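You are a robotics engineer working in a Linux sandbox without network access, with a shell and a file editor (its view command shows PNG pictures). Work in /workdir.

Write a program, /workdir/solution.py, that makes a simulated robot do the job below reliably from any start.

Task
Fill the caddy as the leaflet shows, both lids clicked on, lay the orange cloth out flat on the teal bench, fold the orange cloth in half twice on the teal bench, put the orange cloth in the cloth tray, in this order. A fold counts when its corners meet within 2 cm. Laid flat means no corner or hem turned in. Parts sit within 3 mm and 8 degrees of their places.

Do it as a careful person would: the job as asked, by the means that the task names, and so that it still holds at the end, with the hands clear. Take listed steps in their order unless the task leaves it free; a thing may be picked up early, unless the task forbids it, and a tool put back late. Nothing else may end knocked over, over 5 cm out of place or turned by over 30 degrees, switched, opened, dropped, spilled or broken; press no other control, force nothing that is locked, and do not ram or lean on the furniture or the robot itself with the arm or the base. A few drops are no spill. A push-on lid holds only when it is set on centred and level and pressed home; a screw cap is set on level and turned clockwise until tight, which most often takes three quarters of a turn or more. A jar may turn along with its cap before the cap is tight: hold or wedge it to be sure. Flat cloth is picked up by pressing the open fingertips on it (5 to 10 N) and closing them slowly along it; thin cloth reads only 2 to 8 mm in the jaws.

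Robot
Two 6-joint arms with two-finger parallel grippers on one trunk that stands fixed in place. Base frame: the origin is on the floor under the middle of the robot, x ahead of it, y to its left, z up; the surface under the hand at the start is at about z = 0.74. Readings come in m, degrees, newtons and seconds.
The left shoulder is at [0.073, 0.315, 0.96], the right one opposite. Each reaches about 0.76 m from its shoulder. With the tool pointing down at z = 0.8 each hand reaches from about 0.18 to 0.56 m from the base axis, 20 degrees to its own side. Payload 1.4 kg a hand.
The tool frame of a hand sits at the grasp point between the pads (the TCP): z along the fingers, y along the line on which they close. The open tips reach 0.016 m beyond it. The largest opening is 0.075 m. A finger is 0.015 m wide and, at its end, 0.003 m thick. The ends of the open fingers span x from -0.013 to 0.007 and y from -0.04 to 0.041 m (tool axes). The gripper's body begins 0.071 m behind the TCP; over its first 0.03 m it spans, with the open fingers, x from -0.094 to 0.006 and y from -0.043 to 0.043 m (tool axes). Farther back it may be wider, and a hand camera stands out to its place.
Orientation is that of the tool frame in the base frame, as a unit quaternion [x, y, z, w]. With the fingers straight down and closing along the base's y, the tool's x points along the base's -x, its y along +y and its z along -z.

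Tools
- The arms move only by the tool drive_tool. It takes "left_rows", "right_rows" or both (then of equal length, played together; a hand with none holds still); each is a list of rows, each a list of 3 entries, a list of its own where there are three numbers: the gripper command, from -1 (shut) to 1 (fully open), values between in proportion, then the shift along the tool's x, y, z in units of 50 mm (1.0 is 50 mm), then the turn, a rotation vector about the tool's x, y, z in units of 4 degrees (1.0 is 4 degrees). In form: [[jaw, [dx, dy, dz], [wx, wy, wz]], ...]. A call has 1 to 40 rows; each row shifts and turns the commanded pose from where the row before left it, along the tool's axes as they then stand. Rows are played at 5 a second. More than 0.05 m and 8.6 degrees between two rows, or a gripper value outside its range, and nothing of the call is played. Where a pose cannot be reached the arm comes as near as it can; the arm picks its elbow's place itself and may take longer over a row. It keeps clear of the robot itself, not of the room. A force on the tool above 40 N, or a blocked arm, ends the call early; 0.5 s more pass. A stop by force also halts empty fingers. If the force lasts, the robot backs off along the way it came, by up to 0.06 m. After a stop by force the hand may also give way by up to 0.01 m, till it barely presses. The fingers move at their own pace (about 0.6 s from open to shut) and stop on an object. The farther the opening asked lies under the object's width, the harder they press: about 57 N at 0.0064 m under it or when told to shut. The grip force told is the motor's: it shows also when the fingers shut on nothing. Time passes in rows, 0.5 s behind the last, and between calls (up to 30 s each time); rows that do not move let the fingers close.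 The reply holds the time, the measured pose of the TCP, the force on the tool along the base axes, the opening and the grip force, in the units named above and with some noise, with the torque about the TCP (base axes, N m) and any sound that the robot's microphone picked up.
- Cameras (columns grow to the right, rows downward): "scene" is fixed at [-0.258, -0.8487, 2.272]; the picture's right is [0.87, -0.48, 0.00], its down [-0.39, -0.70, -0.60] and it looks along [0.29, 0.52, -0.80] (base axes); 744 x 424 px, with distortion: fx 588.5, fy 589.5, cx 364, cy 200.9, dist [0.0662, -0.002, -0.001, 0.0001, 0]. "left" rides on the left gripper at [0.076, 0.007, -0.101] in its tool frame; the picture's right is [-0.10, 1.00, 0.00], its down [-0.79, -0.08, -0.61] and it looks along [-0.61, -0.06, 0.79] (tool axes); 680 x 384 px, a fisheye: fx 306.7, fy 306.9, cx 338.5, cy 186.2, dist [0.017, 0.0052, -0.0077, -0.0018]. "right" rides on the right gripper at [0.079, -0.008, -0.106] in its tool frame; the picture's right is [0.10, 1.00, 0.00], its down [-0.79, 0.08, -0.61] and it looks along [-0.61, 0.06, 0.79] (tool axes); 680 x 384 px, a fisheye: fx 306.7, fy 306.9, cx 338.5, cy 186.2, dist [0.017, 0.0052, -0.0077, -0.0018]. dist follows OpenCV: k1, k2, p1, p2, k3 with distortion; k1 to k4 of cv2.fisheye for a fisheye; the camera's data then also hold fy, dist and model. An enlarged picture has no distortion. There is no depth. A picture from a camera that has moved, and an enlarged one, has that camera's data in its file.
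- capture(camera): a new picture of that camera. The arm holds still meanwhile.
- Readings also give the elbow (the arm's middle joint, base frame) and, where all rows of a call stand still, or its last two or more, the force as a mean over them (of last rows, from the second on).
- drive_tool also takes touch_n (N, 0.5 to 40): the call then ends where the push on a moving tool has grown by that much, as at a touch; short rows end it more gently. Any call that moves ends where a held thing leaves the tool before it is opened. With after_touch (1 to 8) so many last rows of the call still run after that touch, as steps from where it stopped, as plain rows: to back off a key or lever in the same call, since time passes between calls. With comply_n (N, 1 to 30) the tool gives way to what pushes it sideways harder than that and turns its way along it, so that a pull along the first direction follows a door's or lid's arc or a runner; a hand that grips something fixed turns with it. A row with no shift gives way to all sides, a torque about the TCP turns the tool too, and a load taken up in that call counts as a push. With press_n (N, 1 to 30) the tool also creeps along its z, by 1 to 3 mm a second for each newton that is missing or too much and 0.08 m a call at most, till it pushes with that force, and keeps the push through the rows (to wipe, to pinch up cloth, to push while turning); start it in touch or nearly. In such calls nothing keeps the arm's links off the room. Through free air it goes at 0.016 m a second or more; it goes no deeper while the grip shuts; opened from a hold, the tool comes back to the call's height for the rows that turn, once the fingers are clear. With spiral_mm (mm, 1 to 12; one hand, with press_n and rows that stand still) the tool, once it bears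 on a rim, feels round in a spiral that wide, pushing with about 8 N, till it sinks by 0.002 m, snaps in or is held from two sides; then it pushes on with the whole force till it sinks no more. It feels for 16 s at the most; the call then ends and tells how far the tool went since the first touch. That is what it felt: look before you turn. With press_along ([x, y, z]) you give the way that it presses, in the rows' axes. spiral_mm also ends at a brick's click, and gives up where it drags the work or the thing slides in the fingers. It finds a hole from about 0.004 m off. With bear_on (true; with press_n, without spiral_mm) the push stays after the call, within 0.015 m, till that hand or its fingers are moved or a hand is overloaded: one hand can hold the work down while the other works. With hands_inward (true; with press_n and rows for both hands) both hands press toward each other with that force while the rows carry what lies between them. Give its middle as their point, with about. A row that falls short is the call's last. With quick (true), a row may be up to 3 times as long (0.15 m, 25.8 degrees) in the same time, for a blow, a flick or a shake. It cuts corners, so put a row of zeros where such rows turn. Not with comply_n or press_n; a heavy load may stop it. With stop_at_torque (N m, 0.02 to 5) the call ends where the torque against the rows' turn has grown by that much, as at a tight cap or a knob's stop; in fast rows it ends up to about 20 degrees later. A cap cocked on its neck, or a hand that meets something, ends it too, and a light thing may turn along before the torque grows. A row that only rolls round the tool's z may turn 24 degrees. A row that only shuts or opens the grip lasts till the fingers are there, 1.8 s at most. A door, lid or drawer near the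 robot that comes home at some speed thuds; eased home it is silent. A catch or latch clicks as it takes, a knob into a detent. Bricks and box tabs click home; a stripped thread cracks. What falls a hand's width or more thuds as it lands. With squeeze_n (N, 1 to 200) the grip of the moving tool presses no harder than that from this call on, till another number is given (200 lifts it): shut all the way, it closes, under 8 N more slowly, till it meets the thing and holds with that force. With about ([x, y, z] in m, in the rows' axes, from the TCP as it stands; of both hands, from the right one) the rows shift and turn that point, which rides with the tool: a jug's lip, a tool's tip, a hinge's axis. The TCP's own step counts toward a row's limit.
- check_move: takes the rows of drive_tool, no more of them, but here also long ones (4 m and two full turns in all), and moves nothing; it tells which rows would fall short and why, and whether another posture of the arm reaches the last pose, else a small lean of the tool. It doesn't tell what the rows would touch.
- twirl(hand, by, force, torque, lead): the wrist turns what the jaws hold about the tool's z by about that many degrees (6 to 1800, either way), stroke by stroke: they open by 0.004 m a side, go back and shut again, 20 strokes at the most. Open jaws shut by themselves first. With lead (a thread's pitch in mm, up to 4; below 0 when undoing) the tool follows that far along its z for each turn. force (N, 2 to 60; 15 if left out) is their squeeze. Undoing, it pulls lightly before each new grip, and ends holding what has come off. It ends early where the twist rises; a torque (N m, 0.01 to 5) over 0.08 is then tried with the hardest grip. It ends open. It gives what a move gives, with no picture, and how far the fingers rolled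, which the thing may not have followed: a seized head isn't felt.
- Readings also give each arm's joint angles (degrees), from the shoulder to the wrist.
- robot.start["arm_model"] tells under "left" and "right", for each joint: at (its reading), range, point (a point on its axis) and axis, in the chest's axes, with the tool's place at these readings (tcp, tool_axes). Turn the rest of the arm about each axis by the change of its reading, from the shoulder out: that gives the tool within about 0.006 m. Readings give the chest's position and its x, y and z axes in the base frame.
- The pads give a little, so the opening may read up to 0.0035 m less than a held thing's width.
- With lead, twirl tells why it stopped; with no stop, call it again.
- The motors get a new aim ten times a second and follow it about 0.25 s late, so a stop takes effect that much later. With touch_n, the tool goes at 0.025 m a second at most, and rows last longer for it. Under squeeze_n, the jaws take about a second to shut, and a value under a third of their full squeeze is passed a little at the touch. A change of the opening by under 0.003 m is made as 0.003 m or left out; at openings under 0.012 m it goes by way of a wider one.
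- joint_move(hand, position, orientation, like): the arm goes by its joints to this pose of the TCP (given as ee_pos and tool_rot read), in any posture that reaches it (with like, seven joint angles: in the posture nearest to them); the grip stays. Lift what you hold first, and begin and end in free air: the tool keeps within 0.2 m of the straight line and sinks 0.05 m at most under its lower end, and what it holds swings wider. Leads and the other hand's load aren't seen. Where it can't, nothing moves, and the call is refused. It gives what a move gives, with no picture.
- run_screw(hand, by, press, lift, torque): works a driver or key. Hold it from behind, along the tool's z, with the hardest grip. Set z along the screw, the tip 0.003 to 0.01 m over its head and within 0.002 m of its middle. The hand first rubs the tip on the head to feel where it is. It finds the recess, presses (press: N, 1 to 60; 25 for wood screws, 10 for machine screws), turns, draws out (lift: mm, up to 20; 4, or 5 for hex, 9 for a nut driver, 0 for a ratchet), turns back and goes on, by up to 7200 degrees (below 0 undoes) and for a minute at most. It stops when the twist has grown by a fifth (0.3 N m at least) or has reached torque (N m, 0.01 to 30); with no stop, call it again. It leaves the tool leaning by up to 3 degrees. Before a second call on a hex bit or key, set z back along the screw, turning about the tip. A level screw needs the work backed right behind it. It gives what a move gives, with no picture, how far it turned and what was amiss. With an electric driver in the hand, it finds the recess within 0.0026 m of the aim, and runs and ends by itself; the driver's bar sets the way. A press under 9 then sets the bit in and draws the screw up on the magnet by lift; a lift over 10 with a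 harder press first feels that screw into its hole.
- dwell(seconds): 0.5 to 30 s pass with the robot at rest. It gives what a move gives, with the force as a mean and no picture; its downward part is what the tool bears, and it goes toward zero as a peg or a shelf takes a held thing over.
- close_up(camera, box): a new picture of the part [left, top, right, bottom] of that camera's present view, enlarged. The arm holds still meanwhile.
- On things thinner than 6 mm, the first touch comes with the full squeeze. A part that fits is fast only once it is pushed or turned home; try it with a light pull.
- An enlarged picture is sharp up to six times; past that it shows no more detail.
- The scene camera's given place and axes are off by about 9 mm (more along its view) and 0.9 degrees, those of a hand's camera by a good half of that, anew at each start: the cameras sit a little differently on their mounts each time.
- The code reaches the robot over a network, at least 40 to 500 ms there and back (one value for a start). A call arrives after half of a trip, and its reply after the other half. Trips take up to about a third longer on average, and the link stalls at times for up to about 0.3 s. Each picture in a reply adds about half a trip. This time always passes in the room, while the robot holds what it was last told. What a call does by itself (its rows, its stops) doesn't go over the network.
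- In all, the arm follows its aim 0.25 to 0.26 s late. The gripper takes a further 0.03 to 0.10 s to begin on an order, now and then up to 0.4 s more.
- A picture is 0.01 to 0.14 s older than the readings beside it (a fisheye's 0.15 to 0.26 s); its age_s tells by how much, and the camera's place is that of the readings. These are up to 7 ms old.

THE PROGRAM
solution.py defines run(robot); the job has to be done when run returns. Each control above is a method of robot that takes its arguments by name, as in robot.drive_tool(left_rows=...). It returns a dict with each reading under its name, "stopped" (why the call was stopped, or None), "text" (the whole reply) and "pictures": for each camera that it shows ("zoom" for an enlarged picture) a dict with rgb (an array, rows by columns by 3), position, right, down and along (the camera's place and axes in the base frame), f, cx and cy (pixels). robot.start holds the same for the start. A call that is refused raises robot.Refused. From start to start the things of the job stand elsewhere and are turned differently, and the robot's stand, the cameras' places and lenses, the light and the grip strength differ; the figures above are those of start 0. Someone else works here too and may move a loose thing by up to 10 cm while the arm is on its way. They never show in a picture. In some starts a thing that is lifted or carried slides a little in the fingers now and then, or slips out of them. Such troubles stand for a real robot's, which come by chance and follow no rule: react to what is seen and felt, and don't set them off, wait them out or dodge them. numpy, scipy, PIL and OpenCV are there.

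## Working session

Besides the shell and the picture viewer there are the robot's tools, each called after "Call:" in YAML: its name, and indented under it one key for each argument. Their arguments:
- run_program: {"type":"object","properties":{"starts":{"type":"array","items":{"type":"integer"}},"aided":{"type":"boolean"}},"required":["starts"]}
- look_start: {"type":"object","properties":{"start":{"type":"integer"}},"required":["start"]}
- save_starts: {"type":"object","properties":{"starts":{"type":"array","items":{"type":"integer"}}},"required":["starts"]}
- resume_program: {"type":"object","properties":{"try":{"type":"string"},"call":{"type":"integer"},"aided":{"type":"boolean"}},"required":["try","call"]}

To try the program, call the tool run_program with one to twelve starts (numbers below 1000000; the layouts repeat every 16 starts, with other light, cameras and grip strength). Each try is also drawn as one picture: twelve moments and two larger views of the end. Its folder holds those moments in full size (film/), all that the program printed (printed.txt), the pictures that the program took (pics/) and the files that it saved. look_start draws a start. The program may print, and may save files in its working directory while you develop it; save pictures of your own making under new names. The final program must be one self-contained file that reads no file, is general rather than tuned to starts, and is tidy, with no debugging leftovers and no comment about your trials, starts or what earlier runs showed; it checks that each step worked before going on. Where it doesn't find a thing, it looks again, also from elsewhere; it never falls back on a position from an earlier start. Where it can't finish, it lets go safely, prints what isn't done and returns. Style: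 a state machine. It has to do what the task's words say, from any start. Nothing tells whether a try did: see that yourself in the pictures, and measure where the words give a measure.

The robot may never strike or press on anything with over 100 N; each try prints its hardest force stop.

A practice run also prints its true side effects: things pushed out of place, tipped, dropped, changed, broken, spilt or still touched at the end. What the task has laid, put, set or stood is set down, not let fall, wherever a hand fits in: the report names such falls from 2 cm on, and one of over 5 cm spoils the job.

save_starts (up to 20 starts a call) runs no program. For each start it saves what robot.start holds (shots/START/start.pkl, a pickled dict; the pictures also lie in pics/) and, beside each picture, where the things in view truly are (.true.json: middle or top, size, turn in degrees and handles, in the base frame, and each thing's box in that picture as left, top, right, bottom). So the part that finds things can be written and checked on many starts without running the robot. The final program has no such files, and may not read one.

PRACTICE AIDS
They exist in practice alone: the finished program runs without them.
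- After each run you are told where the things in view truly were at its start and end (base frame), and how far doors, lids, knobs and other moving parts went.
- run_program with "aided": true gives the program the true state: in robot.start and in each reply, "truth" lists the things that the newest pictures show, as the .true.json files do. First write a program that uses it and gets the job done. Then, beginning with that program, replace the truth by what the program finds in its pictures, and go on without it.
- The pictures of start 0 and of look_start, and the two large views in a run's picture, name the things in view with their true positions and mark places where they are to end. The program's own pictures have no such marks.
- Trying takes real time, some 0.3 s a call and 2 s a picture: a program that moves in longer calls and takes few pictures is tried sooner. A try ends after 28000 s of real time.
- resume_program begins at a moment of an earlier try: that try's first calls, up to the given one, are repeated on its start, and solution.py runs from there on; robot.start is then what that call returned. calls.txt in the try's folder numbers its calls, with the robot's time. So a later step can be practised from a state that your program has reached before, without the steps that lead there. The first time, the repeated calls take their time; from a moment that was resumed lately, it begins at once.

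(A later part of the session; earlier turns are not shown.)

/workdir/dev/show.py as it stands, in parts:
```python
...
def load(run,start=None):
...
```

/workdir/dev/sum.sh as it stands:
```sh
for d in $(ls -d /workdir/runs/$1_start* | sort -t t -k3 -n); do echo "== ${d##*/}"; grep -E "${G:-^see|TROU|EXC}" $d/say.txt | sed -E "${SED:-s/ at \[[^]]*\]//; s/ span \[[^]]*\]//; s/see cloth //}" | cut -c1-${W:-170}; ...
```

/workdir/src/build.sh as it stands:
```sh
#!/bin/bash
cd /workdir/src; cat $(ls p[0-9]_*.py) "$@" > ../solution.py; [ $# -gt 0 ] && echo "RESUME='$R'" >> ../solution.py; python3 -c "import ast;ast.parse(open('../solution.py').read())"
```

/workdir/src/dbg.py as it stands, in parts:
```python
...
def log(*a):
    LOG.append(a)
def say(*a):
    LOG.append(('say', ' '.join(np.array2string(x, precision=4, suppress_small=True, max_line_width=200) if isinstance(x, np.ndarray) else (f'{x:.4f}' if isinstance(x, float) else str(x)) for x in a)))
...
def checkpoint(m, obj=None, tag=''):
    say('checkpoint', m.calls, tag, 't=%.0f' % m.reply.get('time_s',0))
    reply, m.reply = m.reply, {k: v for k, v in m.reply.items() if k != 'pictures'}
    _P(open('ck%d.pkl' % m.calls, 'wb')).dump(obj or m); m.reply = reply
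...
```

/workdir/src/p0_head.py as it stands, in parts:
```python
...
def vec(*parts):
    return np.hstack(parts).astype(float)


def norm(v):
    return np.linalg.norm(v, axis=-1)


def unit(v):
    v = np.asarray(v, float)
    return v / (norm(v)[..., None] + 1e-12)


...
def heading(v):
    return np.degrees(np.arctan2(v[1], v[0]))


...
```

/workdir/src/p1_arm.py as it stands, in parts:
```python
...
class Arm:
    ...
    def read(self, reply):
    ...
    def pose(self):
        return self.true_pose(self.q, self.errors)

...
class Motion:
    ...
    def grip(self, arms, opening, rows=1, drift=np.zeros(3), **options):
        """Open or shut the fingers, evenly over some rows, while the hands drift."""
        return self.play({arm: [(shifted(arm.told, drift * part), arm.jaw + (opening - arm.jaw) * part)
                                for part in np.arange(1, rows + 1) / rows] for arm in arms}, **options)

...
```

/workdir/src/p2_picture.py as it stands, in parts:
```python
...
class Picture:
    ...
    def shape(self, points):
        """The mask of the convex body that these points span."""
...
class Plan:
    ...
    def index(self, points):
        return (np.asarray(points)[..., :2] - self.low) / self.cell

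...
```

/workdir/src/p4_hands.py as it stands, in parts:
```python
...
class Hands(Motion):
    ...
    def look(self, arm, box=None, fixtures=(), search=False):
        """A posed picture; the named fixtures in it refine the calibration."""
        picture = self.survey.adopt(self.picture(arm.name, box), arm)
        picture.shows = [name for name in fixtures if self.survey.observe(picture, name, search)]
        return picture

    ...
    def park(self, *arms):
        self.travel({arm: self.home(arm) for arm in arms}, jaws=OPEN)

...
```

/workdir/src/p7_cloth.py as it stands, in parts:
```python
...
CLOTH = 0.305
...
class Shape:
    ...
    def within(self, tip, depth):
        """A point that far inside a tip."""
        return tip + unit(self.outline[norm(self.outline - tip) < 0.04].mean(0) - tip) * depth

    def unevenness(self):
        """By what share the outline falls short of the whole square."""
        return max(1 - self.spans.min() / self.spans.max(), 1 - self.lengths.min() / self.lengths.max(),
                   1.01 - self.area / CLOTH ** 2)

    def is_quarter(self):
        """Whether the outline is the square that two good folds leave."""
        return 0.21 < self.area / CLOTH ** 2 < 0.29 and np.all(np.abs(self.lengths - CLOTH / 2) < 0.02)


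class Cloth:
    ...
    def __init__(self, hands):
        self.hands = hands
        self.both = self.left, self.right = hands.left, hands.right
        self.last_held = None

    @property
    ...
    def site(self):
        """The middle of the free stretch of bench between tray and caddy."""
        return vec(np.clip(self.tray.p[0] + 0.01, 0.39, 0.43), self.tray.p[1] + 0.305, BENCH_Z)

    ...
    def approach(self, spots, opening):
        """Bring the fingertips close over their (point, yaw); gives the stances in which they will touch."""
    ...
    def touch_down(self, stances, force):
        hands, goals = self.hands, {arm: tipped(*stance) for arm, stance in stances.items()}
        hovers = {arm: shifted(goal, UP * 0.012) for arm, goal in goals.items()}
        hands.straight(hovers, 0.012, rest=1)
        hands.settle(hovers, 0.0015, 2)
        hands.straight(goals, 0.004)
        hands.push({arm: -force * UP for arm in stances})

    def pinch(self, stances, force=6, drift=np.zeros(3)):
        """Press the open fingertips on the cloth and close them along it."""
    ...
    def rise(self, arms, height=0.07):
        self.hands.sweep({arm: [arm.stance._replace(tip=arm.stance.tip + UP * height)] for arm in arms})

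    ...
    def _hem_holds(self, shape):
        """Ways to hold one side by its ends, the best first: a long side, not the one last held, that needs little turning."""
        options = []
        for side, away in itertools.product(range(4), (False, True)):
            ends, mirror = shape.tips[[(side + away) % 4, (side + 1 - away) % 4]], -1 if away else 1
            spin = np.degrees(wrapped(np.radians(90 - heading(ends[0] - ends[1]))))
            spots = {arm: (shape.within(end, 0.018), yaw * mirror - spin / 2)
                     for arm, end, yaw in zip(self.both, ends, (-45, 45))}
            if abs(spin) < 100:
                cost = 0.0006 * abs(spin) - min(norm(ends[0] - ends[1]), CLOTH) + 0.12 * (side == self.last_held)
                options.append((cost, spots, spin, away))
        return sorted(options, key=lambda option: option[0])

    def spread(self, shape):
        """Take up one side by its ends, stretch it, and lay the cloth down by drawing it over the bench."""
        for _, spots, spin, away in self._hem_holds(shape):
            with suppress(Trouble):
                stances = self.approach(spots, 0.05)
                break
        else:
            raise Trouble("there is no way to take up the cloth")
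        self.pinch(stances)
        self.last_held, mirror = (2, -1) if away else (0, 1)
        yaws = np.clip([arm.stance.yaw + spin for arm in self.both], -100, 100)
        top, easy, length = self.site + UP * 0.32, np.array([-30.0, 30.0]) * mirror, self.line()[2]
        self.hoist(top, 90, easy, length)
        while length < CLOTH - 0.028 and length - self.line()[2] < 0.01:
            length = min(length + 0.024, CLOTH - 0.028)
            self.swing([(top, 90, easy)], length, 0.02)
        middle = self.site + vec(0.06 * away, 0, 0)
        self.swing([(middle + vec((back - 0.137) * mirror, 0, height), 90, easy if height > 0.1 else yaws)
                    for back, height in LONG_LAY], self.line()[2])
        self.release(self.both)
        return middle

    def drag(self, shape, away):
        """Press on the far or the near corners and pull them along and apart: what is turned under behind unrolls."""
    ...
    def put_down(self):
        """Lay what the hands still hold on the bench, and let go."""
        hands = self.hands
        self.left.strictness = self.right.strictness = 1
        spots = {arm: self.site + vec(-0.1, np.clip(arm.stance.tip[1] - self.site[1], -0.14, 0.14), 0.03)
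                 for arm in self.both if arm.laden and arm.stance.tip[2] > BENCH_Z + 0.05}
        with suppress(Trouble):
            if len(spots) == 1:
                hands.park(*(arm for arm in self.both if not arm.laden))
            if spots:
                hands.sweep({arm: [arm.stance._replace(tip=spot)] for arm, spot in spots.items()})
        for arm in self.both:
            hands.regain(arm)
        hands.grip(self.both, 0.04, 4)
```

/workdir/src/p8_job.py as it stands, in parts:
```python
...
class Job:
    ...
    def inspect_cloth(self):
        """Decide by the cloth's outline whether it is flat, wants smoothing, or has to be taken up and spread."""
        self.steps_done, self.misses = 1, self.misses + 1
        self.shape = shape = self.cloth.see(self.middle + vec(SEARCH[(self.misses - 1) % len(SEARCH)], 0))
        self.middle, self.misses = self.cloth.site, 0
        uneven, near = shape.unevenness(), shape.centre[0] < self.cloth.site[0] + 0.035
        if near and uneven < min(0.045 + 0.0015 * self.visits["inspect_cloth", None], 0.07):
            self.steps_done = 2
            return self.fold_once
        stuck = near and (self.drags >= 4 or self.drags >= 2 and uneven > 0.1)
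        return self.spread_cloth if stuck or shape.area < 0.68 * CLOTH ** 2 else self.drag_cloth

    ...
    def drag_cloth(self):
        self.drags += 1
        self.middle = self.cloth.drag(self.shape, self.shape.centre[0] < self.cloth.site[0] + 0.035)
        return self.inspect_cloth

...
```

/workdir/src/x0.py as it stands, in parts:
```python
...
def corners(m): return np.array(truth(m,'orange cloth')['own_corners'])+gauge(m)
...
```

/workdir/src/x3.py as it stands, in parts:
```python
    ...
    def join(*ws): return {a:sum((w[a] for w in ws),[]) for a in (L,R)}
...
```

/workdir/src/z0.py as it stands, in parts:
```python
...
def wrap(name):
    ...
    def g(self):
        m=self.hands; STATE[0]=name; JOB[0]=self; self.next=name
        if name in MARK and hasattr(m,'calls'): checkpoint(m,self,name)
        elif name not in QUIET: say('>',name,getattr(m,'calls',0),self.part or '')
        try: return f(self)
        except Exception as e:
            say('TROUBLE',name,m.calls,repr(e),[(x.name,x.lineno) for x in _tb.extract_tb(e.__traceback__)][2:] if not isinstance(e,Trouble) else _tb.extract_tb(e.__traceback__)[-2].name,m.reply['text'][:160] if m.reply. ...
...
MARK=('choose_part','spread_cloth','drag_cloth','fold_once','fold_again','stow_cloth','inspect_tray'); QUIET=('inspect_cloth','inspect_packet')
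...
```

```bash
cd /workdir/dev; cat > c.py <<'E'
import sys,pickle
LOG=pickle.load(open(f'/workdir/runs/{sys.argv[1]}/log.pkl','rb'))
for e in LOG:
    if e[0]=='call' and int(sys.argv[2])<=e[1]<=int(sys.argv[3]):
        r=e[4]; t=[l for l in r['text'].split('\n') if not l.startswith(('left_','right_','time_s','chest'))]
        print(e[1],e[2],{k:(len(v) if k.endswith('rows') else v) for k,v in e[3].items() if k not in('position','orientation')},r.get('left_ee_pos'),r.get('right_ee_pos'),' '.join(t)[:200] if e[2]!='capture' else '')
E
python3 c.py 097_start5 195 215
```

```text
195 drive_tool {'right_rows': 40} [0.4369, 0.1428, 0.9811] [0.4661, 0.0555, 0.7884] right joints allow a turn about the tool's z of: [110.0, -120.0]
196 drive_tool {'right_rows': 17} [0.4372, 0.1429, 0.9811] [0.4107, 0.1263, 0.7831] right joints allow a turn about the tool's z of: [140.0, -100.0]
197 capture {'camera': 'left'} None None 
198 drive_tool {'left_rows': 4, 'right_rows': 4} [0.437, 0.1425, 0.9813] [0.4106, 0.1266, 0.7832] left joints allow a turn about the tool's z of: [100.0, -140.0] right joints allow a turn about the tool's z of: [140.0, -100.0]
199 drive_tool {'right_rows': 6} [0.437, 0.1425, 0.9813] [0.4142, 0.1261, 0.8605] right hand out of reach, approached as far as the arm can: row 5 (row 5: the arm would meet the other arm; short by 0.012 m and 0.0 degrees) right joints allow a turn about the tool's z of: [0.0, -100
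200 joint_move {'hand': 'right'} [0.437, 0.1425, 0.9813] [0.4135, 0.1244, 0.8594] 
201 drive_tool {'right_rows': 2} [0.437, 0.1425, 0.9813] [0.4127, 0.1242, 0.8613] right hand out of reach, approached as far as the arm can: row 1 (row 1: the arm would meet the other arm; short by 0.01 m and 1.0 degrees) right joints allow a turn about the tool's z of: [0.0, -100.
202 joint_move {'hand': 'right'} [0.437, 0.1425, 0.9813] [0.4125, 0.1238, 0.8612] 
203 drive_tool {'right_rows': 5} [0.437, 0.1425, 0.9813] [0.4127, 0.124, 0.8619] right hand out of reach, approached as far as the arm can: row 2 (row 2: the arm would meet the other arm; short by 0.004 m and 0.0 degrees) right joints allow a turn about the tool's z of: [0.0, -100
204 joint_move {'hand': 'right'} [0.437, 0.1425, 0.9813] [0.4126, 0.1239, 0.8614] 
205 drive_tool {'left_rows': 4, 'right_rows': 4} [0.437, 0.1425, 0.9813] [0.4126, 0.1239, 0.8614] left joints allow a turn about the tool's z of: [80.0, 0.0] right joints allow a turn about the tool's z of: [80.0, -100.0]
206 drive_tool {'right_rows': 1} [0.437, 0.1425, 0.9813] [0.4114, 0.1216, 0.8614] right hand out of reach, approached as far as the arm can: row 1 (row 1: the arm would meet the other arm; short by 0.022 m and 1.0 degrees) right joints allow a turn about the tool's z of: [0.0, -100
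207 joint_move {'hand': 'right'} [0.437, 0.1425, 0.9813] [0.4111, 0.1215, 0.8621] 
208 drive_tool {'right_rows': 2} [0.437, 0.1425, 0.9813] [0.4119, 0.1207, 0.8627] right hand out of reach, approached as far as the arm can: row 1 (row 1: the arm would meet the other arm; short by 0.009 m and 1.0 degrees) right joints allow a turn about the tool's z of: [0.0, -100
209 joint_move {'hand': 'right'} [0.437, 0.1425, 0.9813] [0.4115, 0.1209, 0.8623] 
210 drive_tool {'right_rows': 5} [0.437, 0.1425, 0.9813] [0.4116, 0.1194, 0.8621] right hand out of reach, approached as far as the arm can: row 1 (row 1: the arm would meet the other arm; short by 0.004 m and 0.0 degrees) right joints allow a turn about the tool's z of: [0.0, -100
211 joint_move {'hand': 'right'} [0.437, 0.1425, 0.9813] [0.4117, 0.12, 0.8628] 
212 drive_tool {'left_rows': 4, 'right_rows': 4} [0.437, 0.1425, 0.9813] [0.4117, 0.1198, 0.8627] left joints allow a turn about the tool's z of: [80.0, 0.0] right joints allow a turn about the tool's z of: [80.0, -100.0]
213 drive_tool {'right_rows': 1} [0.437, 0.1425, 0.9813] [0.4101, 0.1182, 0.863] right hand out of reach, approached as far as the arm can: row 1 (row 1: the arm would meet the other arm; short by 0.02 m and 1.0 degrees) right joints allow a turn about the tool's z of: [0.0, -100.
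214 joint_move {'hand': 'right'} [0.437, 0.1425, 0.9813] [0.4094, 0.1176, 0.8625] 
215 drive_tool {'left_rows': 19, 'right_rows': 19} [0.4179, 0.1729, 0.9883] [0.4098, 0.1174, 0.8625] left hand out of reach, approached as far as the arm can: row 4 (row 4: the arm would meet the other arm; short by 0.01 m and 1.0 degrees) left joints allow a turn about the tool's z of: [20.0, -60.0]
```

```bash
cd /workdir/src; python3 - <<'E'
import re
s=open('p7_cloth.py').read()
s=s.replace('''    def is_quarter(self):''','''    def is_near(self):
        return self.centre[0] < 0.455

    def is_narrow(self):
        """Whether the left or the right hem is turned in."""
        return self.lengths[::2].mean() < min(self.lengths[1::2].mean(), CLOTH) - 0.014

    def is_quarter(self):''')
s=s.replace("self.last_held = None\n","self.last_held, self.misses = None, 0\n")
s=s.replace("shape.within(end, 0.018), yaw","shape.within(end, 0.018 + 0.01 * (self.misses % 3)), yaw")
s=s.replace('''cost = 0.0006 * abs(spin) - min(norm(ends[0] - ends[1]), CLOTH) + 0.12 * (side == self.last_held)
                options.append((cost, spots, spin, away))''','''length = min(norm(ends[0] - ends[1]), CLOTH - 0.005)
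                cost = (0.0002 if shape.is_narrow() else 0.0006) * abs(spin) - length + 0.12 * (side == self.last_held)
                options.append((cost + 0.005 * (side == 1) + 0.002 * away, side, spots, spin, away))''')
s=s.replace("for _, spots, spin, away in self._hem_holds","for _, side, spots, spin, away in self._hem_holds")
s=s.replace('''        self.pinch(stances)
        self.last_held, mirror = (2, -1) if away else (0, 1)
''','''        self.last_held, self.misses = side, self.misses + 1
        self.pinch(stances)
        self.last_held, self.misses, mirror = (2, 0, -1) if away else (0, 0, 1)
''')
s=s.replace("middle = self.site + vec(0.06 * away, 0, 0)","middle = vec(0.475, self.site[1:]) if away else self.site")
s=s.replace('''        hands.grip(self.both, 0.04, 4)
''','''        hands.grip(self.both, 0.04, 4)
        for arm in sorted(self.both, key=lambda arm: -arm.pose.p[2]):
            with suppress(Trouble):
                hands.park(arm)
''')
open('p7_cloth.py','w').write(s)
s=open('p8_job.py').read()
s=s.replace("uneven, near = shape.unevenness(), shape.centre[0] < self.cloth.site[0] + 0.035","uneven, near = shape.unevenness(), shape.is_near()")
s=s.replace("stuck = near and (self.drags >= 4 or self.drags >= 2 and uneven > 0.1)","stuck = shape.is_narrow() or near and (self.drags >= 4 or self.drags >= 2 and uneven > 0.1)")
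s=s.replace("self.cloth.drag(self.shape, self.shape.centre[0] < self.cloth.site[0] + 0.035)","self.cloth.drag(self.shape, self.shape.is_near())")
open('p8_job.py','w').write(s)
s=open('z0.py').read()
s=s.replace("        if name in MARK and","        if getattr(m,'calls',0)>CAP and name!='finish': say('CAP'); return None\n        if name in MARK and")
s+="CAP=1000\n"
open('z0.py','w').write(s)
E
cat > z1.py <<'E'

CAP=230
def experiment(job):
    c=job.cloth; m=job.hands; shape=job.shape; c.left.strictness=c.right.strictness=4
    ends = shape.middles[[3, 1]]; ends += unit(ends[::-1] - ends) * 0.012
    st0=c.approach({arm: (end, heading(ends[1] - ends[0])) for arm, end in zip(c.both, ends)}, 0.05)
    for opening,bias,force in [(.05,-.6,6),(.04,-.6,6),(.05,-1.2,6),(.05,0,6),(.04,-.6,9),(.05,-.6,3.5)]:
        st={a:s._replace(roll=bias) for a,s in st0.items()}
        m.grip(c.both,opening); c.touch_down(st,force)
        def snap():
            ps=[m.look(a) for a in c.both]; return m.calls,[(tuple(a.stance),a.width,a.force) for a in c.both],(corners(m) if 'FAKE' not in globals() else 0)
        a=snap()
        m.grip(c.both,0.0,int(opening/.005)+1); m.grip(c.both,0.0,2)
        b=snap(); log('exp',opening,bias,force,a,b)
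        m.grip(c.both,opening,6); c.rise(c.both,.02)
    return None
def tweak(job):
    def fold_once(): checkpoint(job.hands,job,'fold_once'); return experiment(job)
    job.fold_once=fold_once
E
R= ./build.sh dbg.py x0.py z0.py z1.py; cd ../dev; cat dry.sh; S='[(.15,.13),(.152,.152),(.076,.076),(.076,.076)]' XY=.54,.1 G="TROU|EXC|UNR|calls|pinch |drop|done|check" W=150 bash dry.sh 0 | tr '|' '\n'
```

```text
for k in "$@"; do b=$((k%16)); n=$(ls ../runs/018_start$b/ck* | grep -o 'ck[0-9]*' | tr -d ck); echo "== $k"; K=$k python3 fake.py 018_start$b $n v | grep -E "${G:-EXC|calls|UNRE|pinch}" | cut -c1-${W:-60} | awk '{printf "%s | ", $0} END {print ""}'; done
== 0
EXC AttributeError("Can't get local object 'tweak.<locals>.fold_once'") 
 calls 0 t 0 
 checkpoint 30 choose_part t=66 
 EXC AttributeError("Can't get local object 'tweak.<locals>.fold_once'") [('work', 2252), ('run', 1958), ('g', 2230), ('checkpoint', 2133)] 
 
```

```bash
cd /workdir/src; python3 - <<'E'
s=open('z1.py').read()
s=s[:s.index('def tweak')]+"Job.fold_once=experiment\n"
open('z1.py','w').write(s)
E
R= ./build.sh dbg.py x0.py z0.py z1.py; cd ../dev;  S='[(.152,.13),(.152,.152),(.076,.076),(.076,.076)]' XY=.54,.1 G="TROU|EXC|UNR|calls|pinch |drop|done|check" W=150 bash dry.sh 0 | tr '|' '\n'
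```

```text
== 0
calls 101 t 149 
 checkpoint 30 choose_part t=66 
 checkpoint 36 spread_cloth t=5 
   pinch 43 l -84/22/-3 w2.0 [556, 130, 715] r -48/-18/-3 w2.0 [286, 108, 720] 
   drop 48 l 6/0/0 w2.0 [293, 144, 765] r 42/0/0 w2.0 [293, -133, 765] 
 checkpoint 57 fold_once t=62 
 
```

Call:
run_program:
  starts: [2,4,6,7,9,0,10,11,12,15]
  aided: true

```text
start 2: the program ran to its end; ended at 485 s after 228 calls; force stops 0; side effects: none; picture: runs/098_start2/film.png
truly, at the start (base frame, m): blue pump dispenser middle [0.413, 0.322, 0.777], turned -68.0 degrees; white swab tube middle [0.389, 0.248, 0.779], turned -22.0 degrees; yellow cleaner dropper middle [0.452, 0.469, 0.785], turned -152.0 degrees; red dust blower middle [0.48, 0.157, 0.79], turned -32.0 degrees; steel dispenser lid middle [0.352, 0.42, 0.747], turned -159.0 degrees; green tube lid middle [0.309, 0.345, 0.747], turned 142.0 degrees; orange cloth middle [0.433, -0.058, 0.758], its own corners [[0.456, -0.034, 0.741], [0.484, -0.102, 0.741], [0.317, -0.062, 0.741], [0.383, 0.083, 0.742]], 31% lying open; teal bench top [0.54, 0.05, 0.74], turned -90.0 degrees; cloth tray top [0.435, -0.35, 0.744], turned -90.0 degrees; cleaning caddy middle [0.535, 0.31, 0.753], turned -90.0 degrees; cloth tray middle [0.435, -0.35, 0.752], turned -90.0 degrees; leaflet middle [0.71, 0.327, 0.873], turned -91.0 degrees
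truly, at the end (base frame, m): blue pump dispenser middle [0.413, 0.322, 0.777], turned -68.0 degrees; white swab tube middle [0.389, 0.248, 0.779], turned -22.0 degrees; yellow cleaner dropper middle [0.452, 0.469, 0.785], turned -152.0 degrees; red dust blower middle [0.524, 0.111, 0.761], turned -113.0 degrees; steel dispenser lid middle [0.352, 0.42, 0.747], turned -159.0 degrees; green tube lid middle [0.309, 0.345, 0.747], turned 142.0 degrees; orange cloth middle [0.435, -0.074, 0.744], its own corners [[0.342, 0.094, 0.741], [0.556, 0.069, 0.741], [0.527, -0.232, 0.741], [0.311, -0.21, 0.741]], 72% lying open; teal bench top [0.54, 0.05, 0.74], turned -90.0 degrees; cloth tray top [0.435, -0.351, 0.744], turned -90.0 degrees; cloth tray middle [0.435, -0.351, 0.752], turned -90.0 degrees; cleaning caddy middle [0.535, 0.31, 0.753], turned -90.0 degrees; leaflet middle [0.71, 0.327, 0.873], turned -91.0 degrees

start 4: the program ran to its end; ended at 516 s after 222 calls; force stops 0; side effects: none; picture: runs/098_start4/film.png
truly, at the start (base frame, m): blue pump dispenser middle [0.353, 0.221, 0.777], turned -99.0 degrees; white swab tube middle [0.337, 0.405, 0.779], turned -62.0 degrees; yellow cleaner dropper middle [0.336, 0.497, 0.785], turned -129.0 degrees; red dust blower middle [0.235, 0.38, 0.79], turned -4.0 degrees; steel dispenser lid middle [0.251, 0.295, 0.747], turned -146.0 degrees; green tube lid middle [0.488, 0.452, 0.747], turned 153.0 degrees; orange cloth middle [0.409, -0.073, 0.757], its own corners [[0.433, -0.067, 0.741], [0.447, -0.13, 0.74], [0.293, -0.056, 0.741], [0.367, 0.072, 0.742]], 31% lying open; teal bench top [0.49, 0.05, 0.74], turned -90.0 degrees; cloth tray top [0.385, -0.35, 0.744], turned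 -90.0 degrees; cleaning caddy middle [0.485, 0.31, 0.753], turned -90.0 degrees; cloth tray middle [0.385, -0.35, 0.752], turned -90.0 degrees; leaflet middle [0.649, 0.372, 0.873], turned -93.0 degrees
truly, at the end (base frame, m): blue pump dispenser middle [0.353, 0.221, 0.777], turned -99.0 degrees; yellow cleaner dropper middle [0.336, 0.497, 0.785], turned -129.0 degrees; steel dispenser lid middle [0.251, 0.295, 0.747], turned -146.0 degrees; orange cloth middle [0.443, -0.021, 0.743], its own corners [[0.58, 0.132, 0.741], [0.565, -0.18, 0.741], [0.298, -0.163, 0.745], [0.326, 0.142, 0.741]], 83% lying open; teal bench top [0.49, 0.05, 0.74], turned -90.0 degrees; cloth tray top [0.385, -0.35, 0.744], turned -90.0 degrees; cloth tray middle [0.385, -0.35, 0.752], turned -90.0 degrees; cleaning caddy middle [0.485, 0.31, 0.753], turned -90.0 degrees; leaflet middle [0.648, 0.376, 0.873], turned -93.0 degrees

start 6: the program ran to its end; ended at 434 s after 199 calls; force stops 0; side effects: none; picture: runs/098_start6/film.png
truly, at the start (base frame, m): blue pump dispenser middle [0.424, 0.428, 0.777], turned 177.0 degrees; white swab tube middle [0.333, 0.192, 0.779], turned -137.0 degrees; yellow cleaner dropper middle [0.475, 0.171, 0.785], turned -46.0 degrees; red dust blower middle [0.349, 0.48, 0.79], turned -21.0 degrees; steel dispenser lid middle [0.372, 0.347, 0.747], turned 35.0 degrees; green tube lid middle [0.326, 0.286, 0.747], turned -139.0 degrees; orange cloth middle [0.458, -0.004, 0.755], its own corners [[0.511, 0.023, 0.741], [0.515, -0.06, 0.741], [0.336, -0.013, 0.741], [0.41, 0.144, 0.742]], 33% lying open; teal bench top [0.54, 0.1, 0.74], turned -90.0 degrees; cloth tray top [0.435, -0.3, 0.744], turned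 -90.0 degrees; cleaning caddy middle [0.535, 0.36, 0.753], turned -90.0 degrees; cloth tray middle [0.435, -0.3, 0.752], turned -90.0 degrees; leaflet middle [0.711, 0.394, 0.873], turned -86.0 degrees
truly, at the end (base frame, m): blue pump dispenser middle [0.424, 0.428, 0.777], turned 177.0 degrees; white swab tube middle [0.333, 0.192, 0.779], turned -137.0 degrees; yellow cleaner dropper middle [0.475, 0.171, 0.785], turned -46.0 degrees; red dust blower middle [0.349, 0.48, 0.79], turned -21.0 degrees; steel dispenser lid middle [0.372, 0.347, 0.747], turned 35.0 degrees; green tube lid middle [0.326, 0.286, 0.747], turned -139.0 degrees; orange cloth middle [0.429, -0.013, 0.743], its own corners [[0.539, -0.178, 0.741], [0.314, -0.17, 0.741], [0.292, 0.139, 0.741], [0.575, 0.129, 0.741]], 84% lying open; cloth tray top [0.435, -0.3, 0.744], turned -90.0 degrees; cloth tray middle [0.435, -0.3, 0.752], turned -90.0 degrees; cleaning caddy middle [0.535, 0.36, 0.753], turned -90.0 degrees; leaflet middle [0.711, 0.394, 0.873], turned -86.0 degrees

start 7: the program ran to its end; ended at 615 s after 275 calls; force stops 0; side effects: none; picture: runs/098_start7/film.png
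truly, at the start (base frame, m): blue pump dispenser middle [0.286, 0.225, 0.777], turned -29.0 degrees; white swab tube middle [0.463, 0.388, 0.779], turned 82.0 degrees; yellow cleaner dropper middle [0.316, 0.483, 0.785], turned -133.0 degrees; red dust blower middle [0.408, 0.314, 0.79], turned -13.0 degrees; steel dispenser lid middle [0.52, 0.656, 0.747], turned 60.0 degrees; green tube lid middle [0.48, 0.232, 0.747], turned 158.0 degrees; orange cloth middle [0.464, 0.045, 0.755], its own corners [[0.491, 0.09, 0.741], [0.543, 0.033, 0.741], [0.398, -0.021, 0.741], [0.34, 0.099, 0.741]], 34% lying open; teal bench top [0.54, 0.2, 0.74], turned -90.0 degrees; cloth tray top [0.435, -0.2, 0.744], turned -90.0 degrees; cloth tray middle [0.435, -0.2, 0.752], turned -90.0 degrees
truly, at the end (base frame, m): blue pump dispenser middle [0.267, 0.224, 0.777], turned -28.0 degrees; white swab tube middle [0.463, 0.388, 0.779], turned 82.0 degrees; yellow cleaner dropper middle [0.316, 0.483, 0.785], turned -133.0 degrees; red dust blower middle [0.408, 0.314, 0.79], turned -13.0 degrees; steel dispenser lid middle [0.52, 0.656, 0.747], turned 60.0 degrees; green tube lid middle [0.503, 0.27, 0.747], turned -113.0 degrees; orange cloth middle [0.435, 0.098, 0.746], its own corners [[0.331, 0.264, 0.743], [0.553, 0.241, 0.741], [0.544, -0.071, 0.741], [0.316, -0.048, 0.741]], 74% lying open; teal bench top [0.54, 0.2, 0.74], turned -90.0 degrees; cloth tray top [0.435, -0.2, 0.744], turned -90.0 degrees; cloth tray middle [0.435, -0.2, 0.752], turned -90.0 degrees; cleaning caddy middle [0.535, 0.46, 0.753], turned -90.0 degrees; leaflet middle [0.697, 0.604, 0.873], turned -88.0 degrees
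spread_cloth: the cloth is not in the fingers

start 9: the program ran to its end; ended at 647 s after 281 calls; force stops 0; side effects: wiping cloth is still touched; picture: runs/098_start9/film.png
truly, at the start (base frame, m): blue pump dispenser middle [0.419, 0.514, 0.777], turned 38.0 degrees; white swab tube middle [0.364, 0.417, 0.779], turned 110.0 degrees; yellow cleaner dropper middle [0.381, 0.652, 0.785], turned 176.0 degrees; red dust blower middle [0.457, 0.261, 0.79], turned 120.0 degrees; steel dispenser lid middle [0.513, 0.63, 0.747], turned -21.0 degrees; green tube lid middle [0.442, 0.333, 0.747], turned -107.0 degrees; orange cloth middle [0.478, 0.11, 0.759], its own corners [[0.499, 0.149, 0.741], [0.555, 0.091, 0.74], [0.4, 0.015, 0.741], [0.365, 0.199, 0.742]], 30% lying open; teal bench top [0.54, 0.2, 0.74], turned -90.0 degrees; cloth tray top [0.435, -0.2, 0.744], turned -90.0 degrees; cloth tray middle [0.435, -0.2, 0.752], turned -90.0 degrees; cleaning caddy middle [0.535, 0.46, 0.753], turned -90.0 degrees
truly, at the end (base frame, m): blue pump dispenser middle [0.419, 0.514, 0.777], turned 38.0 degrees; white swab tube middle [0.364, 0.417, 0.779], turned 110.0 degrees; yellow cleaner dropper middle [0.381, 0.652, 0.785], turned 176.0 degrees; red dust blower middle [0.4, 0.275, 0.761], turned 98.0 degrees; steel dispenser lid middle [0.513, 0.63, 0.747], turned -21.0 degrees; green tube lid middle [0.442, 0.333, 0.747], turned -107.0 degrees; orange cloth middle [0.439, 0.104, 0.746], its own corners [[0.575, -0.034, 0.741], [0.339, -0.054, 0.741], [0.33, 0.259, 0.741], [0.538, 0.27, 0.741]], 74% lying open; teal bench top [0.54, 0.2, 0.74], turned -90.0 degrees; cloth tray top [0.435, -0.2, 0.744], turned -90.0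 degrees; cloth tray middle [0.435, -0.2, 0.752], turned -90.0 degrees; cleaning caddy middle [0.535, 0.46, 0.753], turned -90.0 degrees; leaflet middle [0.706, 0.485, 0.873], turned -86.0 degrees

start 0: the program ran to its end; ended at 444 s after 217 calls; force stops 0; side effects: none; picture: runs/098_start0/film.png
truly, at the start (base frame, m): blue pump dispenser middle [0.301, 0.291, 0.777], turned 115.0 degrees; white swab tube middle [0.367, 0.352, 0.779], turned 116.0 degrees; yellow cleaner dropper middle [0.385, 0.423, 0.785], turned -160.0 degrees; red dust blower middle [0.371, 0.285, 0.79], turned 88.0 degrees; steel dispenser lid middle [0.235, 0.328, 0.747], turned -95.0 degrees; green tube lid middle [0.36, 0.19, 0.747], turned -172.0 degrees; orange cloth middle [0.378, -0.047, 0.756], its own corners [[0.403, -0.012, 0.741], [0.451, -0.062, 0.741], [0.28, -0.117, 0.741], [0.263, 0.033, 0.743]], 31% lying open; teal bench top [0.49, 0.1, 0.74], turned -90.0 degrees; cloth tray top [0.385, -0.3, 0.744], turned -90.0 degrees; cleaning caddy middle [0.485, 0.36, 0.753], turned -90.0 degrees; cloth tray middle [0.385, -0.3, 0.752], turned -90.0 degrees
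truly, at the end (base frame, m): blue pump dispenser middle [0.301, 0.291, 0.777], turned 115.0 degrees; white swab tube middle [0.367, 0.352, 0.779], turned 116.0 degrees; yellow cleaner dropper middle [0.385, 0.423, 0.785], turned -160.0 degrees; red dust blower middle [0.371, 0.285, 0.79], turned 88.0 degrees; steel dispenser lid middle [0.235, 0.328, 0.747], turned -95.0 degrees; green tube lid middle [0.36, 0.19, 0.747], turned -172.0 degrees; orange cloth middle [0.448, -0.004, 0.742], its own corners [[0.561, -0.164, 0.741], [0.318, -0.153, 0.741], [0.328, 0.156, 0.744], [0.571, 0.144, 0.742]], 79% lying open; teal bench top [0.49, 0.1, 0.74], turned -90.0 degrees; cloth tray top [0.385, -0.3, 0.744], turned -90.0 degrees; cloth tray middle [0.385, -0.3, 0.752], turned -90.0 degrees; cleaning caddy middle [0.485, 0.36, 0.753], turned -90.0 degrees; leaflet middle [0.657, 0.419, 0.873], turned -84.0 degrees

start 10: the program ran to its end; ended at 444 s after 220 calls; force stops 0; side effects: none; picture: runs/098_start10/film.png
truly, at the start (base frame, m): blue pump dispenser middle [0.429, 0.368, 0.777], turned 2.0 degrees; white swab tube middle [0.282, 0.086, 0.779], turned -37.0 degrees; yellow cleaner dropper middle [0.544, 0.446, 0.785], turned -54.0 degrees; red dust blower middle [0.478, 0.061, 0.79], turned -172.0 degrees; steel dispenser lid middle [0.312, 0.393, 0.747], turned 20.0 degrees; green tube lid middle [0.397, 0.09, 0.747], turned -76.0 degrees; orange cloth middle [0.515, -0.117, 0.756], its own corners [[0.534, -0.076, 0.741], [0.592, -0.135, 0.74], [0.421, -0.195, 0.741], [0.396, -0.031, 0.742]], 30% lying open; teal bench top [0.54, 0.0, 0.74], turned -90.0 degrees; cloth tray top [0.435, -0.4, 0.744], turned -90.0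 degrees; cleaning caddy middle [0.535, 0.26, 0.753], turned -90.0 degrees; leaflet middle [0.727, 0.286, 0.873], turned -89.0 degrees; cloth tray middle [0.435, -0.4, 0.752], turned -90.0 degrees
truly, at the end (base frame, m): blue pump dispenser middle [0.429, 0.368, 0.777], turned 2.0 degrees; white swab tube middle [0.282, 0.086, 0.779], turned -37.0 degrees; yellow cleaner dropper middle [0.544, 0.446, 0.785], turned -54.0 degrees; red dust blower middle [0.484, 0.063, 0.79], turned -156.0 degrees; steel dispenser lid middle [0.312, 0.393, 0.747], turned 20.0 degrees; green tube lid middle [0.397, 0.09, 0.747], turned -76.0 degrees; orange cloth middle [0.436, -0.105, 0.745], its own corners [[0.535, 0.041, 0.742], [0.547, -0.248, 0.741], [0.34, -0.263, 0.741], [0.328, 0.048, 0.743]], 65% lying open; teal bench top [0.54, 0.0, 0.74], turned -90.0 degrees; cloth tray top [0.435, -0.4, 0.744], turned -90.0 degrees; cloth tray middle [0.435, -0.4, 0.752], turned -90.0 degrees; cleaning caddy middle [0.535, 0.26, 0.753], turned -90.0 degrees; leaflet middle [0.727, 0.286, 0.873], turned -89.0 degrees

start 11: the program ran to its end; ended at 532 s after 252 calls; force stops 0; side effects: none; picture: runs/098_start11/film.png
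truly, at the start (base frame, m): blue pump dispenser middle [0.545, 0.06, 0.777], turned -75.0 degrees; white swab tube middle [0.31, 0.456, 0.779], turned 114.0 degrees; yellow cleaner dropper middle [0.439, 0.453, 0.785], turned -34.0 degrees; red dust blower middle [0.353, 0.261, 0.79], turned 157.0 degrees; steel dispenser lid middle [0.6, 0.155, 0.747], turned -128.0 degrees; green tube lid middle [0.42, 0.24, 0.747], turned -173.0 degrees; orange cloth middle [0.456, -0.045, 0.758], its own corners [[0.481, -0.027, 0.743], [0.493, -0.098, 0.741], [0.345, -0.031, 0.741], [0.421, 0.104, 0.742]], 32% lying open; teal bench top [0.54, 0.05, 0.74], turned -90.0 degrees; cloth tray top [0.435, -0.35, 0.744], turned -90.0 degrees; cleaning caddy middle [0.535, 0.31, 0.753], turned -90.0 degrees; cloth tray middle [0.435, -0.35, 0.752], turned -90.0 degrees; leaflet middle [0.707, 0.424, 0.873], turned -87.0 degrees
truly, at the end (base frame, m): blue pump dispenser middle [0.665, 0.05, 0.762], turned -133.0 degrees; white swab tube middle [0.31, 0.456, 0.779], turned 114.0 degrees; yellow cleaner dropper middle [0.439, 0.453, 0.785], turned -34.0 degrees; red dust blower middle [0.353, 0.261, 0.79], turned 157.0 degrees; steel dispenser lid middle [0.6, 0.155, 0.747], turned -128.0 degrees; green tube lid middle [0.42, 0.24, 0.747], turned -173.0 degrees; orange cloth middle [0.437, -0.061, 0.744], its own corners [[0.566, -0.209, 0.742], [0.315, -0.219, 0.741], [0.316, 0.091, 0.741], [0.566, 0.094, 0.741]], 80% lying open; teal bench top [0.54, 0.05, 0.74], turned -90.0 degrees; cloth tray top [0.435, -0.35, 0.744], turned -90.0 degrees; cloth tray middle [0.435, -0.35, 0.752], turned -90.0 degrees; cleaning caddy middle [0.535, 0.31, 0.753], turned -90.0 degrees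; leaflet middle [0.707, 0.424, 0.873], turned -87.0 degrees

start 12: the program ran to its end; ended at 365 s after 218 calls; force stops 0; side effects: none; picture: runs/098_start12/film.png
truly, at the start (base frame, m): blue pump dispenser middle [0.287, 0.403, 0.777], turned 1.0 degrees; white swab tube middle [0.476, 0.091, 0.779], turned -144.0 degrees; yellow cleaner dropper middle [0.287, 0.254, 0.785], turned 0.0 degrees; red dust blower middle [0.446, 0.199, 0.79], turned -69.0 degrees; steel dispenser lid middle [0.358, 0.328, 0.747], turned -155.0 degrees; green tube lid middle [0.465, 0.405, 0.747], turned 152.0 degrees; orange cloth middle [0.415, -0.126, 0.756], its own corners [[0.437, -0.106, 0.749], [0.487, -0.173, 0.74], [0.288, -0.174, 0.741], [0.343, 0.011, 0.742]], 33% lying open; teal bench top [0.54, 0.0, 0.74], turned -90.0 degrees; cloth tray top [0.435, -0.4, 0.744], turned -90.0 degrees; cleaning caddy middle [0.535, 0.26, 0.753], turned -90.0 degrees; cloth tray middle [0.435, -0.4, 0.752], turned -90.0 degrees
truly, at the end (base frame, m): blue pump dispenser middle [0.287, 0.403, 0.777], turned 1.0 degrees; white swab tube middle [0.527, 0.09, 0.753], turned -95.0 degrees; yellow cleaner dropper middle [0.287, 0.254, 0.785], turned 0.0 degrees; red dust blower middle [0.446, 0.199, 0.79], turned -69.0 degrees; orange cloth middle [0.459, -0.08, 0.743], its own corners [[0.578, 0.077, 0.741], [0.562, -0.229, 0.745], [0.363, -0.241, 0.741], [0.336, 0.07, 0.741]], 73% lying open; teal bench top [0.54, 0.0, 0.74], turned -90.0 degrees; cloth tray top [0.435, -0.4, 0.744], turned -90.0 degrees; cloth tray middle [0.435, -0.4, 0.752], turned -90.0 degrees; cleaning caddy middle [0.535, 0.26, 0.753], turned -90.0 degrees; leaflet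 middle [0.693, 0.371, 0.873], turned -91.0 degrees

start 15: the program ran to its end; ended at 544 s after 271 calls; force stops 0; side effects: wiping cloth is still touched; picture: runs/098_start15/film.png
truly, at the start (base frame, m): blue pump dispenser middle [0.392, 0.356, 0.777], turned -26.0 degrees; white swab tube middle [0.351, 0.418, 0.779], turned 91.0 degrees; yellow cleaner dropper middle [0.483, 0.571, 0.785], turned 5.0 degrees; red dust blower middle [0.448, 0.204, 0.79], turned -113.0 degrees; steel dispenser lid middle [0.279, 0.338, 0.747], turned -62.0 degrees; green tube lid middle [0.328, 0.493, 0.747], turned 177.0 degrees; orange cloth middle [0.458, -0.008, 0.756], its own corners [[0.499, 0.055, 0.741], [0.535, -0.02, 0.741], [0.359, -0.071, 0.741], [0.341, 0.103, 0.743]], 34% lying open; teal bench top [0.49, 0.1, 0.74], turned -90.0 degrees; cloth tray top [0.385, -0.3, 0.744], turned -90.0 degrees; cleaning caddy middle [0.485, 0.36, 0.753], turned -90.0 degrees; cloth tray middle [0.385, -0.3, 0.752], turned -90.0 degrees; leaflet middle [0.68, 0.434, 0.873], turned -91.0 degrees
truly, at the end (base frame, m): blue pump dispenser middle [0.392, 0.356, 0.777], turned -26.0 degrees; white swab tube middle [0.351, 0.418, 0.779], turned 91.0 degrees; yellow cleaner dropper middle [0.483, 0.571, 0.785], turned 5.0 degrees; red dust blower middle [0.449, 0.204, 0.79], turned -111.0 degrees; steel dispenser lid middle [0.279, 0.338, 0.747], turned -62.0 degrees; green tube lid middle [0.328, 0.493, 0.747], turned 177.0 degrees; orange cloth middle [0.435, -0.005, 0.748], its own corners [[0.342, 0.17, 0.741], [0.527, 0.145, 0.747], [0.582, -0.163, 0.743], [0.274, -0.127, 0.741]], 83% lying open; teal bench top [0.49, 0.1, 0.74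], turned -90.0 degrees; cloth tray top [0.386, -0.303, 0.744], turned -90.0 degrees; cloth tray middle [0.386, -0.303, 0.752], turned -90.0 degrees; cleaning caddy middle [0.485, 0.36, 0.753], turned -90.0 degrees; leaflet middle [0.68, 0.434, 0.873], turned -91.0 degrees
```

```bash
cd /workdir/dev; G="^see|TROU|EXC|checkpoint.*(spread|drag|fold)|CAP" SED="s/ span \[[^]]*\]//; s/see cloth //; s/checkpoint [0-9]+ (.....)[a-z_]* t=.*/-> \1/; s/ top / t/; s/ at \[([0-9]+),[^]]*\]/ x\1/; s/, /,/g" W=110 bash sum.sh 098 | awk '/^->/ {printf " %s", $0; next} {printf "\n%s", $0}'
```

```text
== 098_start0
36 A0.31 U0.704 x363 len [146,214,115,211] open 0.31 t57 -> sprea
62 A0.73 U0.489 x382 len [311,290,160,314] open 0.70 t35 -> sprea
84 A0.93 U0.129 x488 len [304,281,277,318] open 0.90 t30 -> drag_
100 A1.01 U0.055 x442 len [311,302,307,308] open 0.98 t18 -> drag_
116 A1.03 U0.048 x477 len [306,309,312,307] open 1.00 t8 -> drag_
131 A1.02 U0.033 x443 len [302,306,312,307] open 0.98 t10 -> fold_
== 098_start2
40 A0.30 U0.711 x419 len [197,238,90,187] open 0.31 t65 -> sprea
64 A0.84 U0.244 x431 len [238,280,289,315] open 0.81 t28 -> sprea
90 A0.88 U0.137 x471 len [275,315,272,290] open 0.87 t23 -> sprea
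112 A0.90 U0.137 x416 len [296,282,309,267] open 0.88 t29 -> drag_
128 A1.01 U0.071 x476 len [319,303,300,309] open 0.97 t12 -> drag_
144 A1.02 U0.051 x424 len [315,306,301,310] open 0.98 t13 -> fold_
== 098_start4
36 A0.30 U0.708 x404 len [191,219,93,195] open 0.31 t66 -> sprea
59 A0.81 U0.264 x390 len [232,282,278,315] open 0.79 t24 -> sprea
83 A0.94 U0.105 x471 len [304,309,276,301] open 0.92 t18 -> sprea
105 A0.93 U0.142 x383 len [270,284,315,311] open 0.91 t22 -> drag_
122 A1.00 U0.059 x475 len [304,304,304,304] open 0.98 t11 -> drag_
137 A1.02 U0.037 x432 len [312,304,305,307] open 0.99 t12 -> fold_
== 098_start6
38 A0.32 U0.687 x460 len [203,213,100,213] open 0.33 t55 -> sprea
61 A0.83 U0.185 x429 len [244,300,287,296] open 0.81 t21 -> sprea
83 A0.86 U0.220 x404 len [284,318,295,248] open 0.84 t28 -> drag_
99 A0.99 U0.060 x474 len [300,311,308,301] open 0.95 t15 -> drag_
115 A1.01 U0.043 x433 len [310,310,302,302] open 0.99 t8 -> fold_
== 098_start7
40 A0.35 U0.659 x452 len [210,215,100,249] open 0.34 t57 -> sprea
TROUBLE spread_cloth 49 Trouble('the cloth is not in the fingers') pinch 
60 A0.34 U0.674 x450 len [205,198,113,270] open 0.33 t57 -> sprea
83 A0.41 U0.597 x336 len [178,234,231,192] open 0.40 t53 -> sprea
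108 A0.82 U0.321 x484 len [307,319,217,289] open 0.80 t36 -> sprea
129 A0.82 U0.191 x407 len [303,265,293,250] open 0.81 t39 -> drag_
145 A1.00 U0.038 x474 len [309,300,309,308] open 0.97 t16 -> drag_
160 A1.00 U0.071 x438 len [308,315,313,293] open 0.98 t15 -> drag_
176 A1.02 U0.028 x478 len [314,305,307,307] open 1.00 t9 -> drag_
192 A1.02 U0.035 x438 len [309,313,308,303] open 1.00 t7 -> fold_
== 098_start9
40 A0.30 U0.715 x462 len [191,227,94,191] open 0.30 t65 -> sprea
66 A0.67 U0.339 x418 len [230,272,208,288] open 0.64 t41 -> sprea
89 A0.69 U0.316 x388 len [300,210,305,215] open 0.68 t25 -> drag_
105 A0.71 U0.307 x523 len [312,216,296,217] open 0.69 t19 -> drag_
121 A0.68 U0.331 x451 len [315,220,279,213] open 0.67 t19 -> sprea
143 A0.90 U0.193 x471 len [261,289,296,308] open 0.88 t25 -> sprea
165 A0.92 U0.210 x424 len [255,295,322,302] open 0.89 t25 -> drag_
181 A1.02 U0.050 x476 len [312,300,310,310] open 1.00 t9 -> drag_
195 A1.03 U0.029 x437 len [308,304,313,308] open 0.99 t11 -> fold_
== 098_start10
38 A0.30 U0.706 x490 len [184,226,77,214] open 0.30 t58 -> sprea
62 A0.78 U0.246 x414 len [296,233,266,309] open 0.74 t39 -> drag_
78 A0.87 U0.252 x474 len [309,231,296,306] open 0.83 t31 -> drag_
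94 A0.99 U0.106 x431 len [306,315,289,309] open 0.96 t15 -> sprea
115 A0.98 U0.074 x478 len [314,291,294,313] open 0.95 t21 -> drag_
130 A1.01 U0.040 x432 len [313,308,302,307] open 0.98 t11 -> fold_
== 098_start11
42 A0.31 U0.701 x448 len [208,229,70,215] open 0.32 t68 -> sprea
65 A0.79 U0.225 x428 len [264,291,241,301] open 0.75 t62 -> sprea
87 A0.80 U0.224 x399 len [304,303,246,236] open 0.77 t25 -> drag_
103 A0.81 U0.225 x421 len [309,311,243,241] open 0.78 t24 -> drag_
119 A0.96 U0.175 x467 len [325,303,268,313] open 0.93 t18 -> drag_
135 A1.00 U0.096 x429 len [320,308,289,306] open 0.96 t23 -> drag_
151 A1.00 U0.074 x473 len [311,304,304,307] open 0.97 t15 -> drag_
167 A1.02 U0.031 x431 len [313,306,304,307] open 0.99 t6 -> fold_
== 098_start12
38 A0.32 U0.704 x397 len [211,233,69,230] open 0.33 t67 -> sprea
64 A0.89 U0.164 x432 len [282,267,294,319] open 0.86 t30 -> drag_
80 A0.95 U0.056 x467 len [294,303,293,305] open 0.93 t20 -> drag_
96 A1.00 U0.068 x437 len [316,305,294,312] open 0.98 t15 -> drag_
112 A1.01 U0.069 x470 len [308,305,305,310] open 0.98 t12 -> drag_
128 A1.03 U0.034 x438 len [314,311,303,314] open 1.00 t8 -> fold_
== 098_start15
37 A0.35 U0.795 x433 len [257,254,53,228] open 0.34 t60 -> sprea
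62 A0.73 U0.327 x494 len [290,275,202,301] open 0.70 t43 -> sprea
91 A0.74 U0.286 x383 len [220,270,256,308] open 0.72 t28 -> sprea
118 A0.87 U0.193 x389 len [296,289,254,315] open 0.84 t33 -> sprea
144 A0.96 U0.103 x382 len [312,293,296,305] open 0.94 t28 -> drag_
161 A1.01 U0.061 x481 len [317,299,299,309] open 0.96 t19 -> drag_
177 A1.02 U0.044 x426 len [314,308,302,309] open 0.99 t13 -> fold_
```

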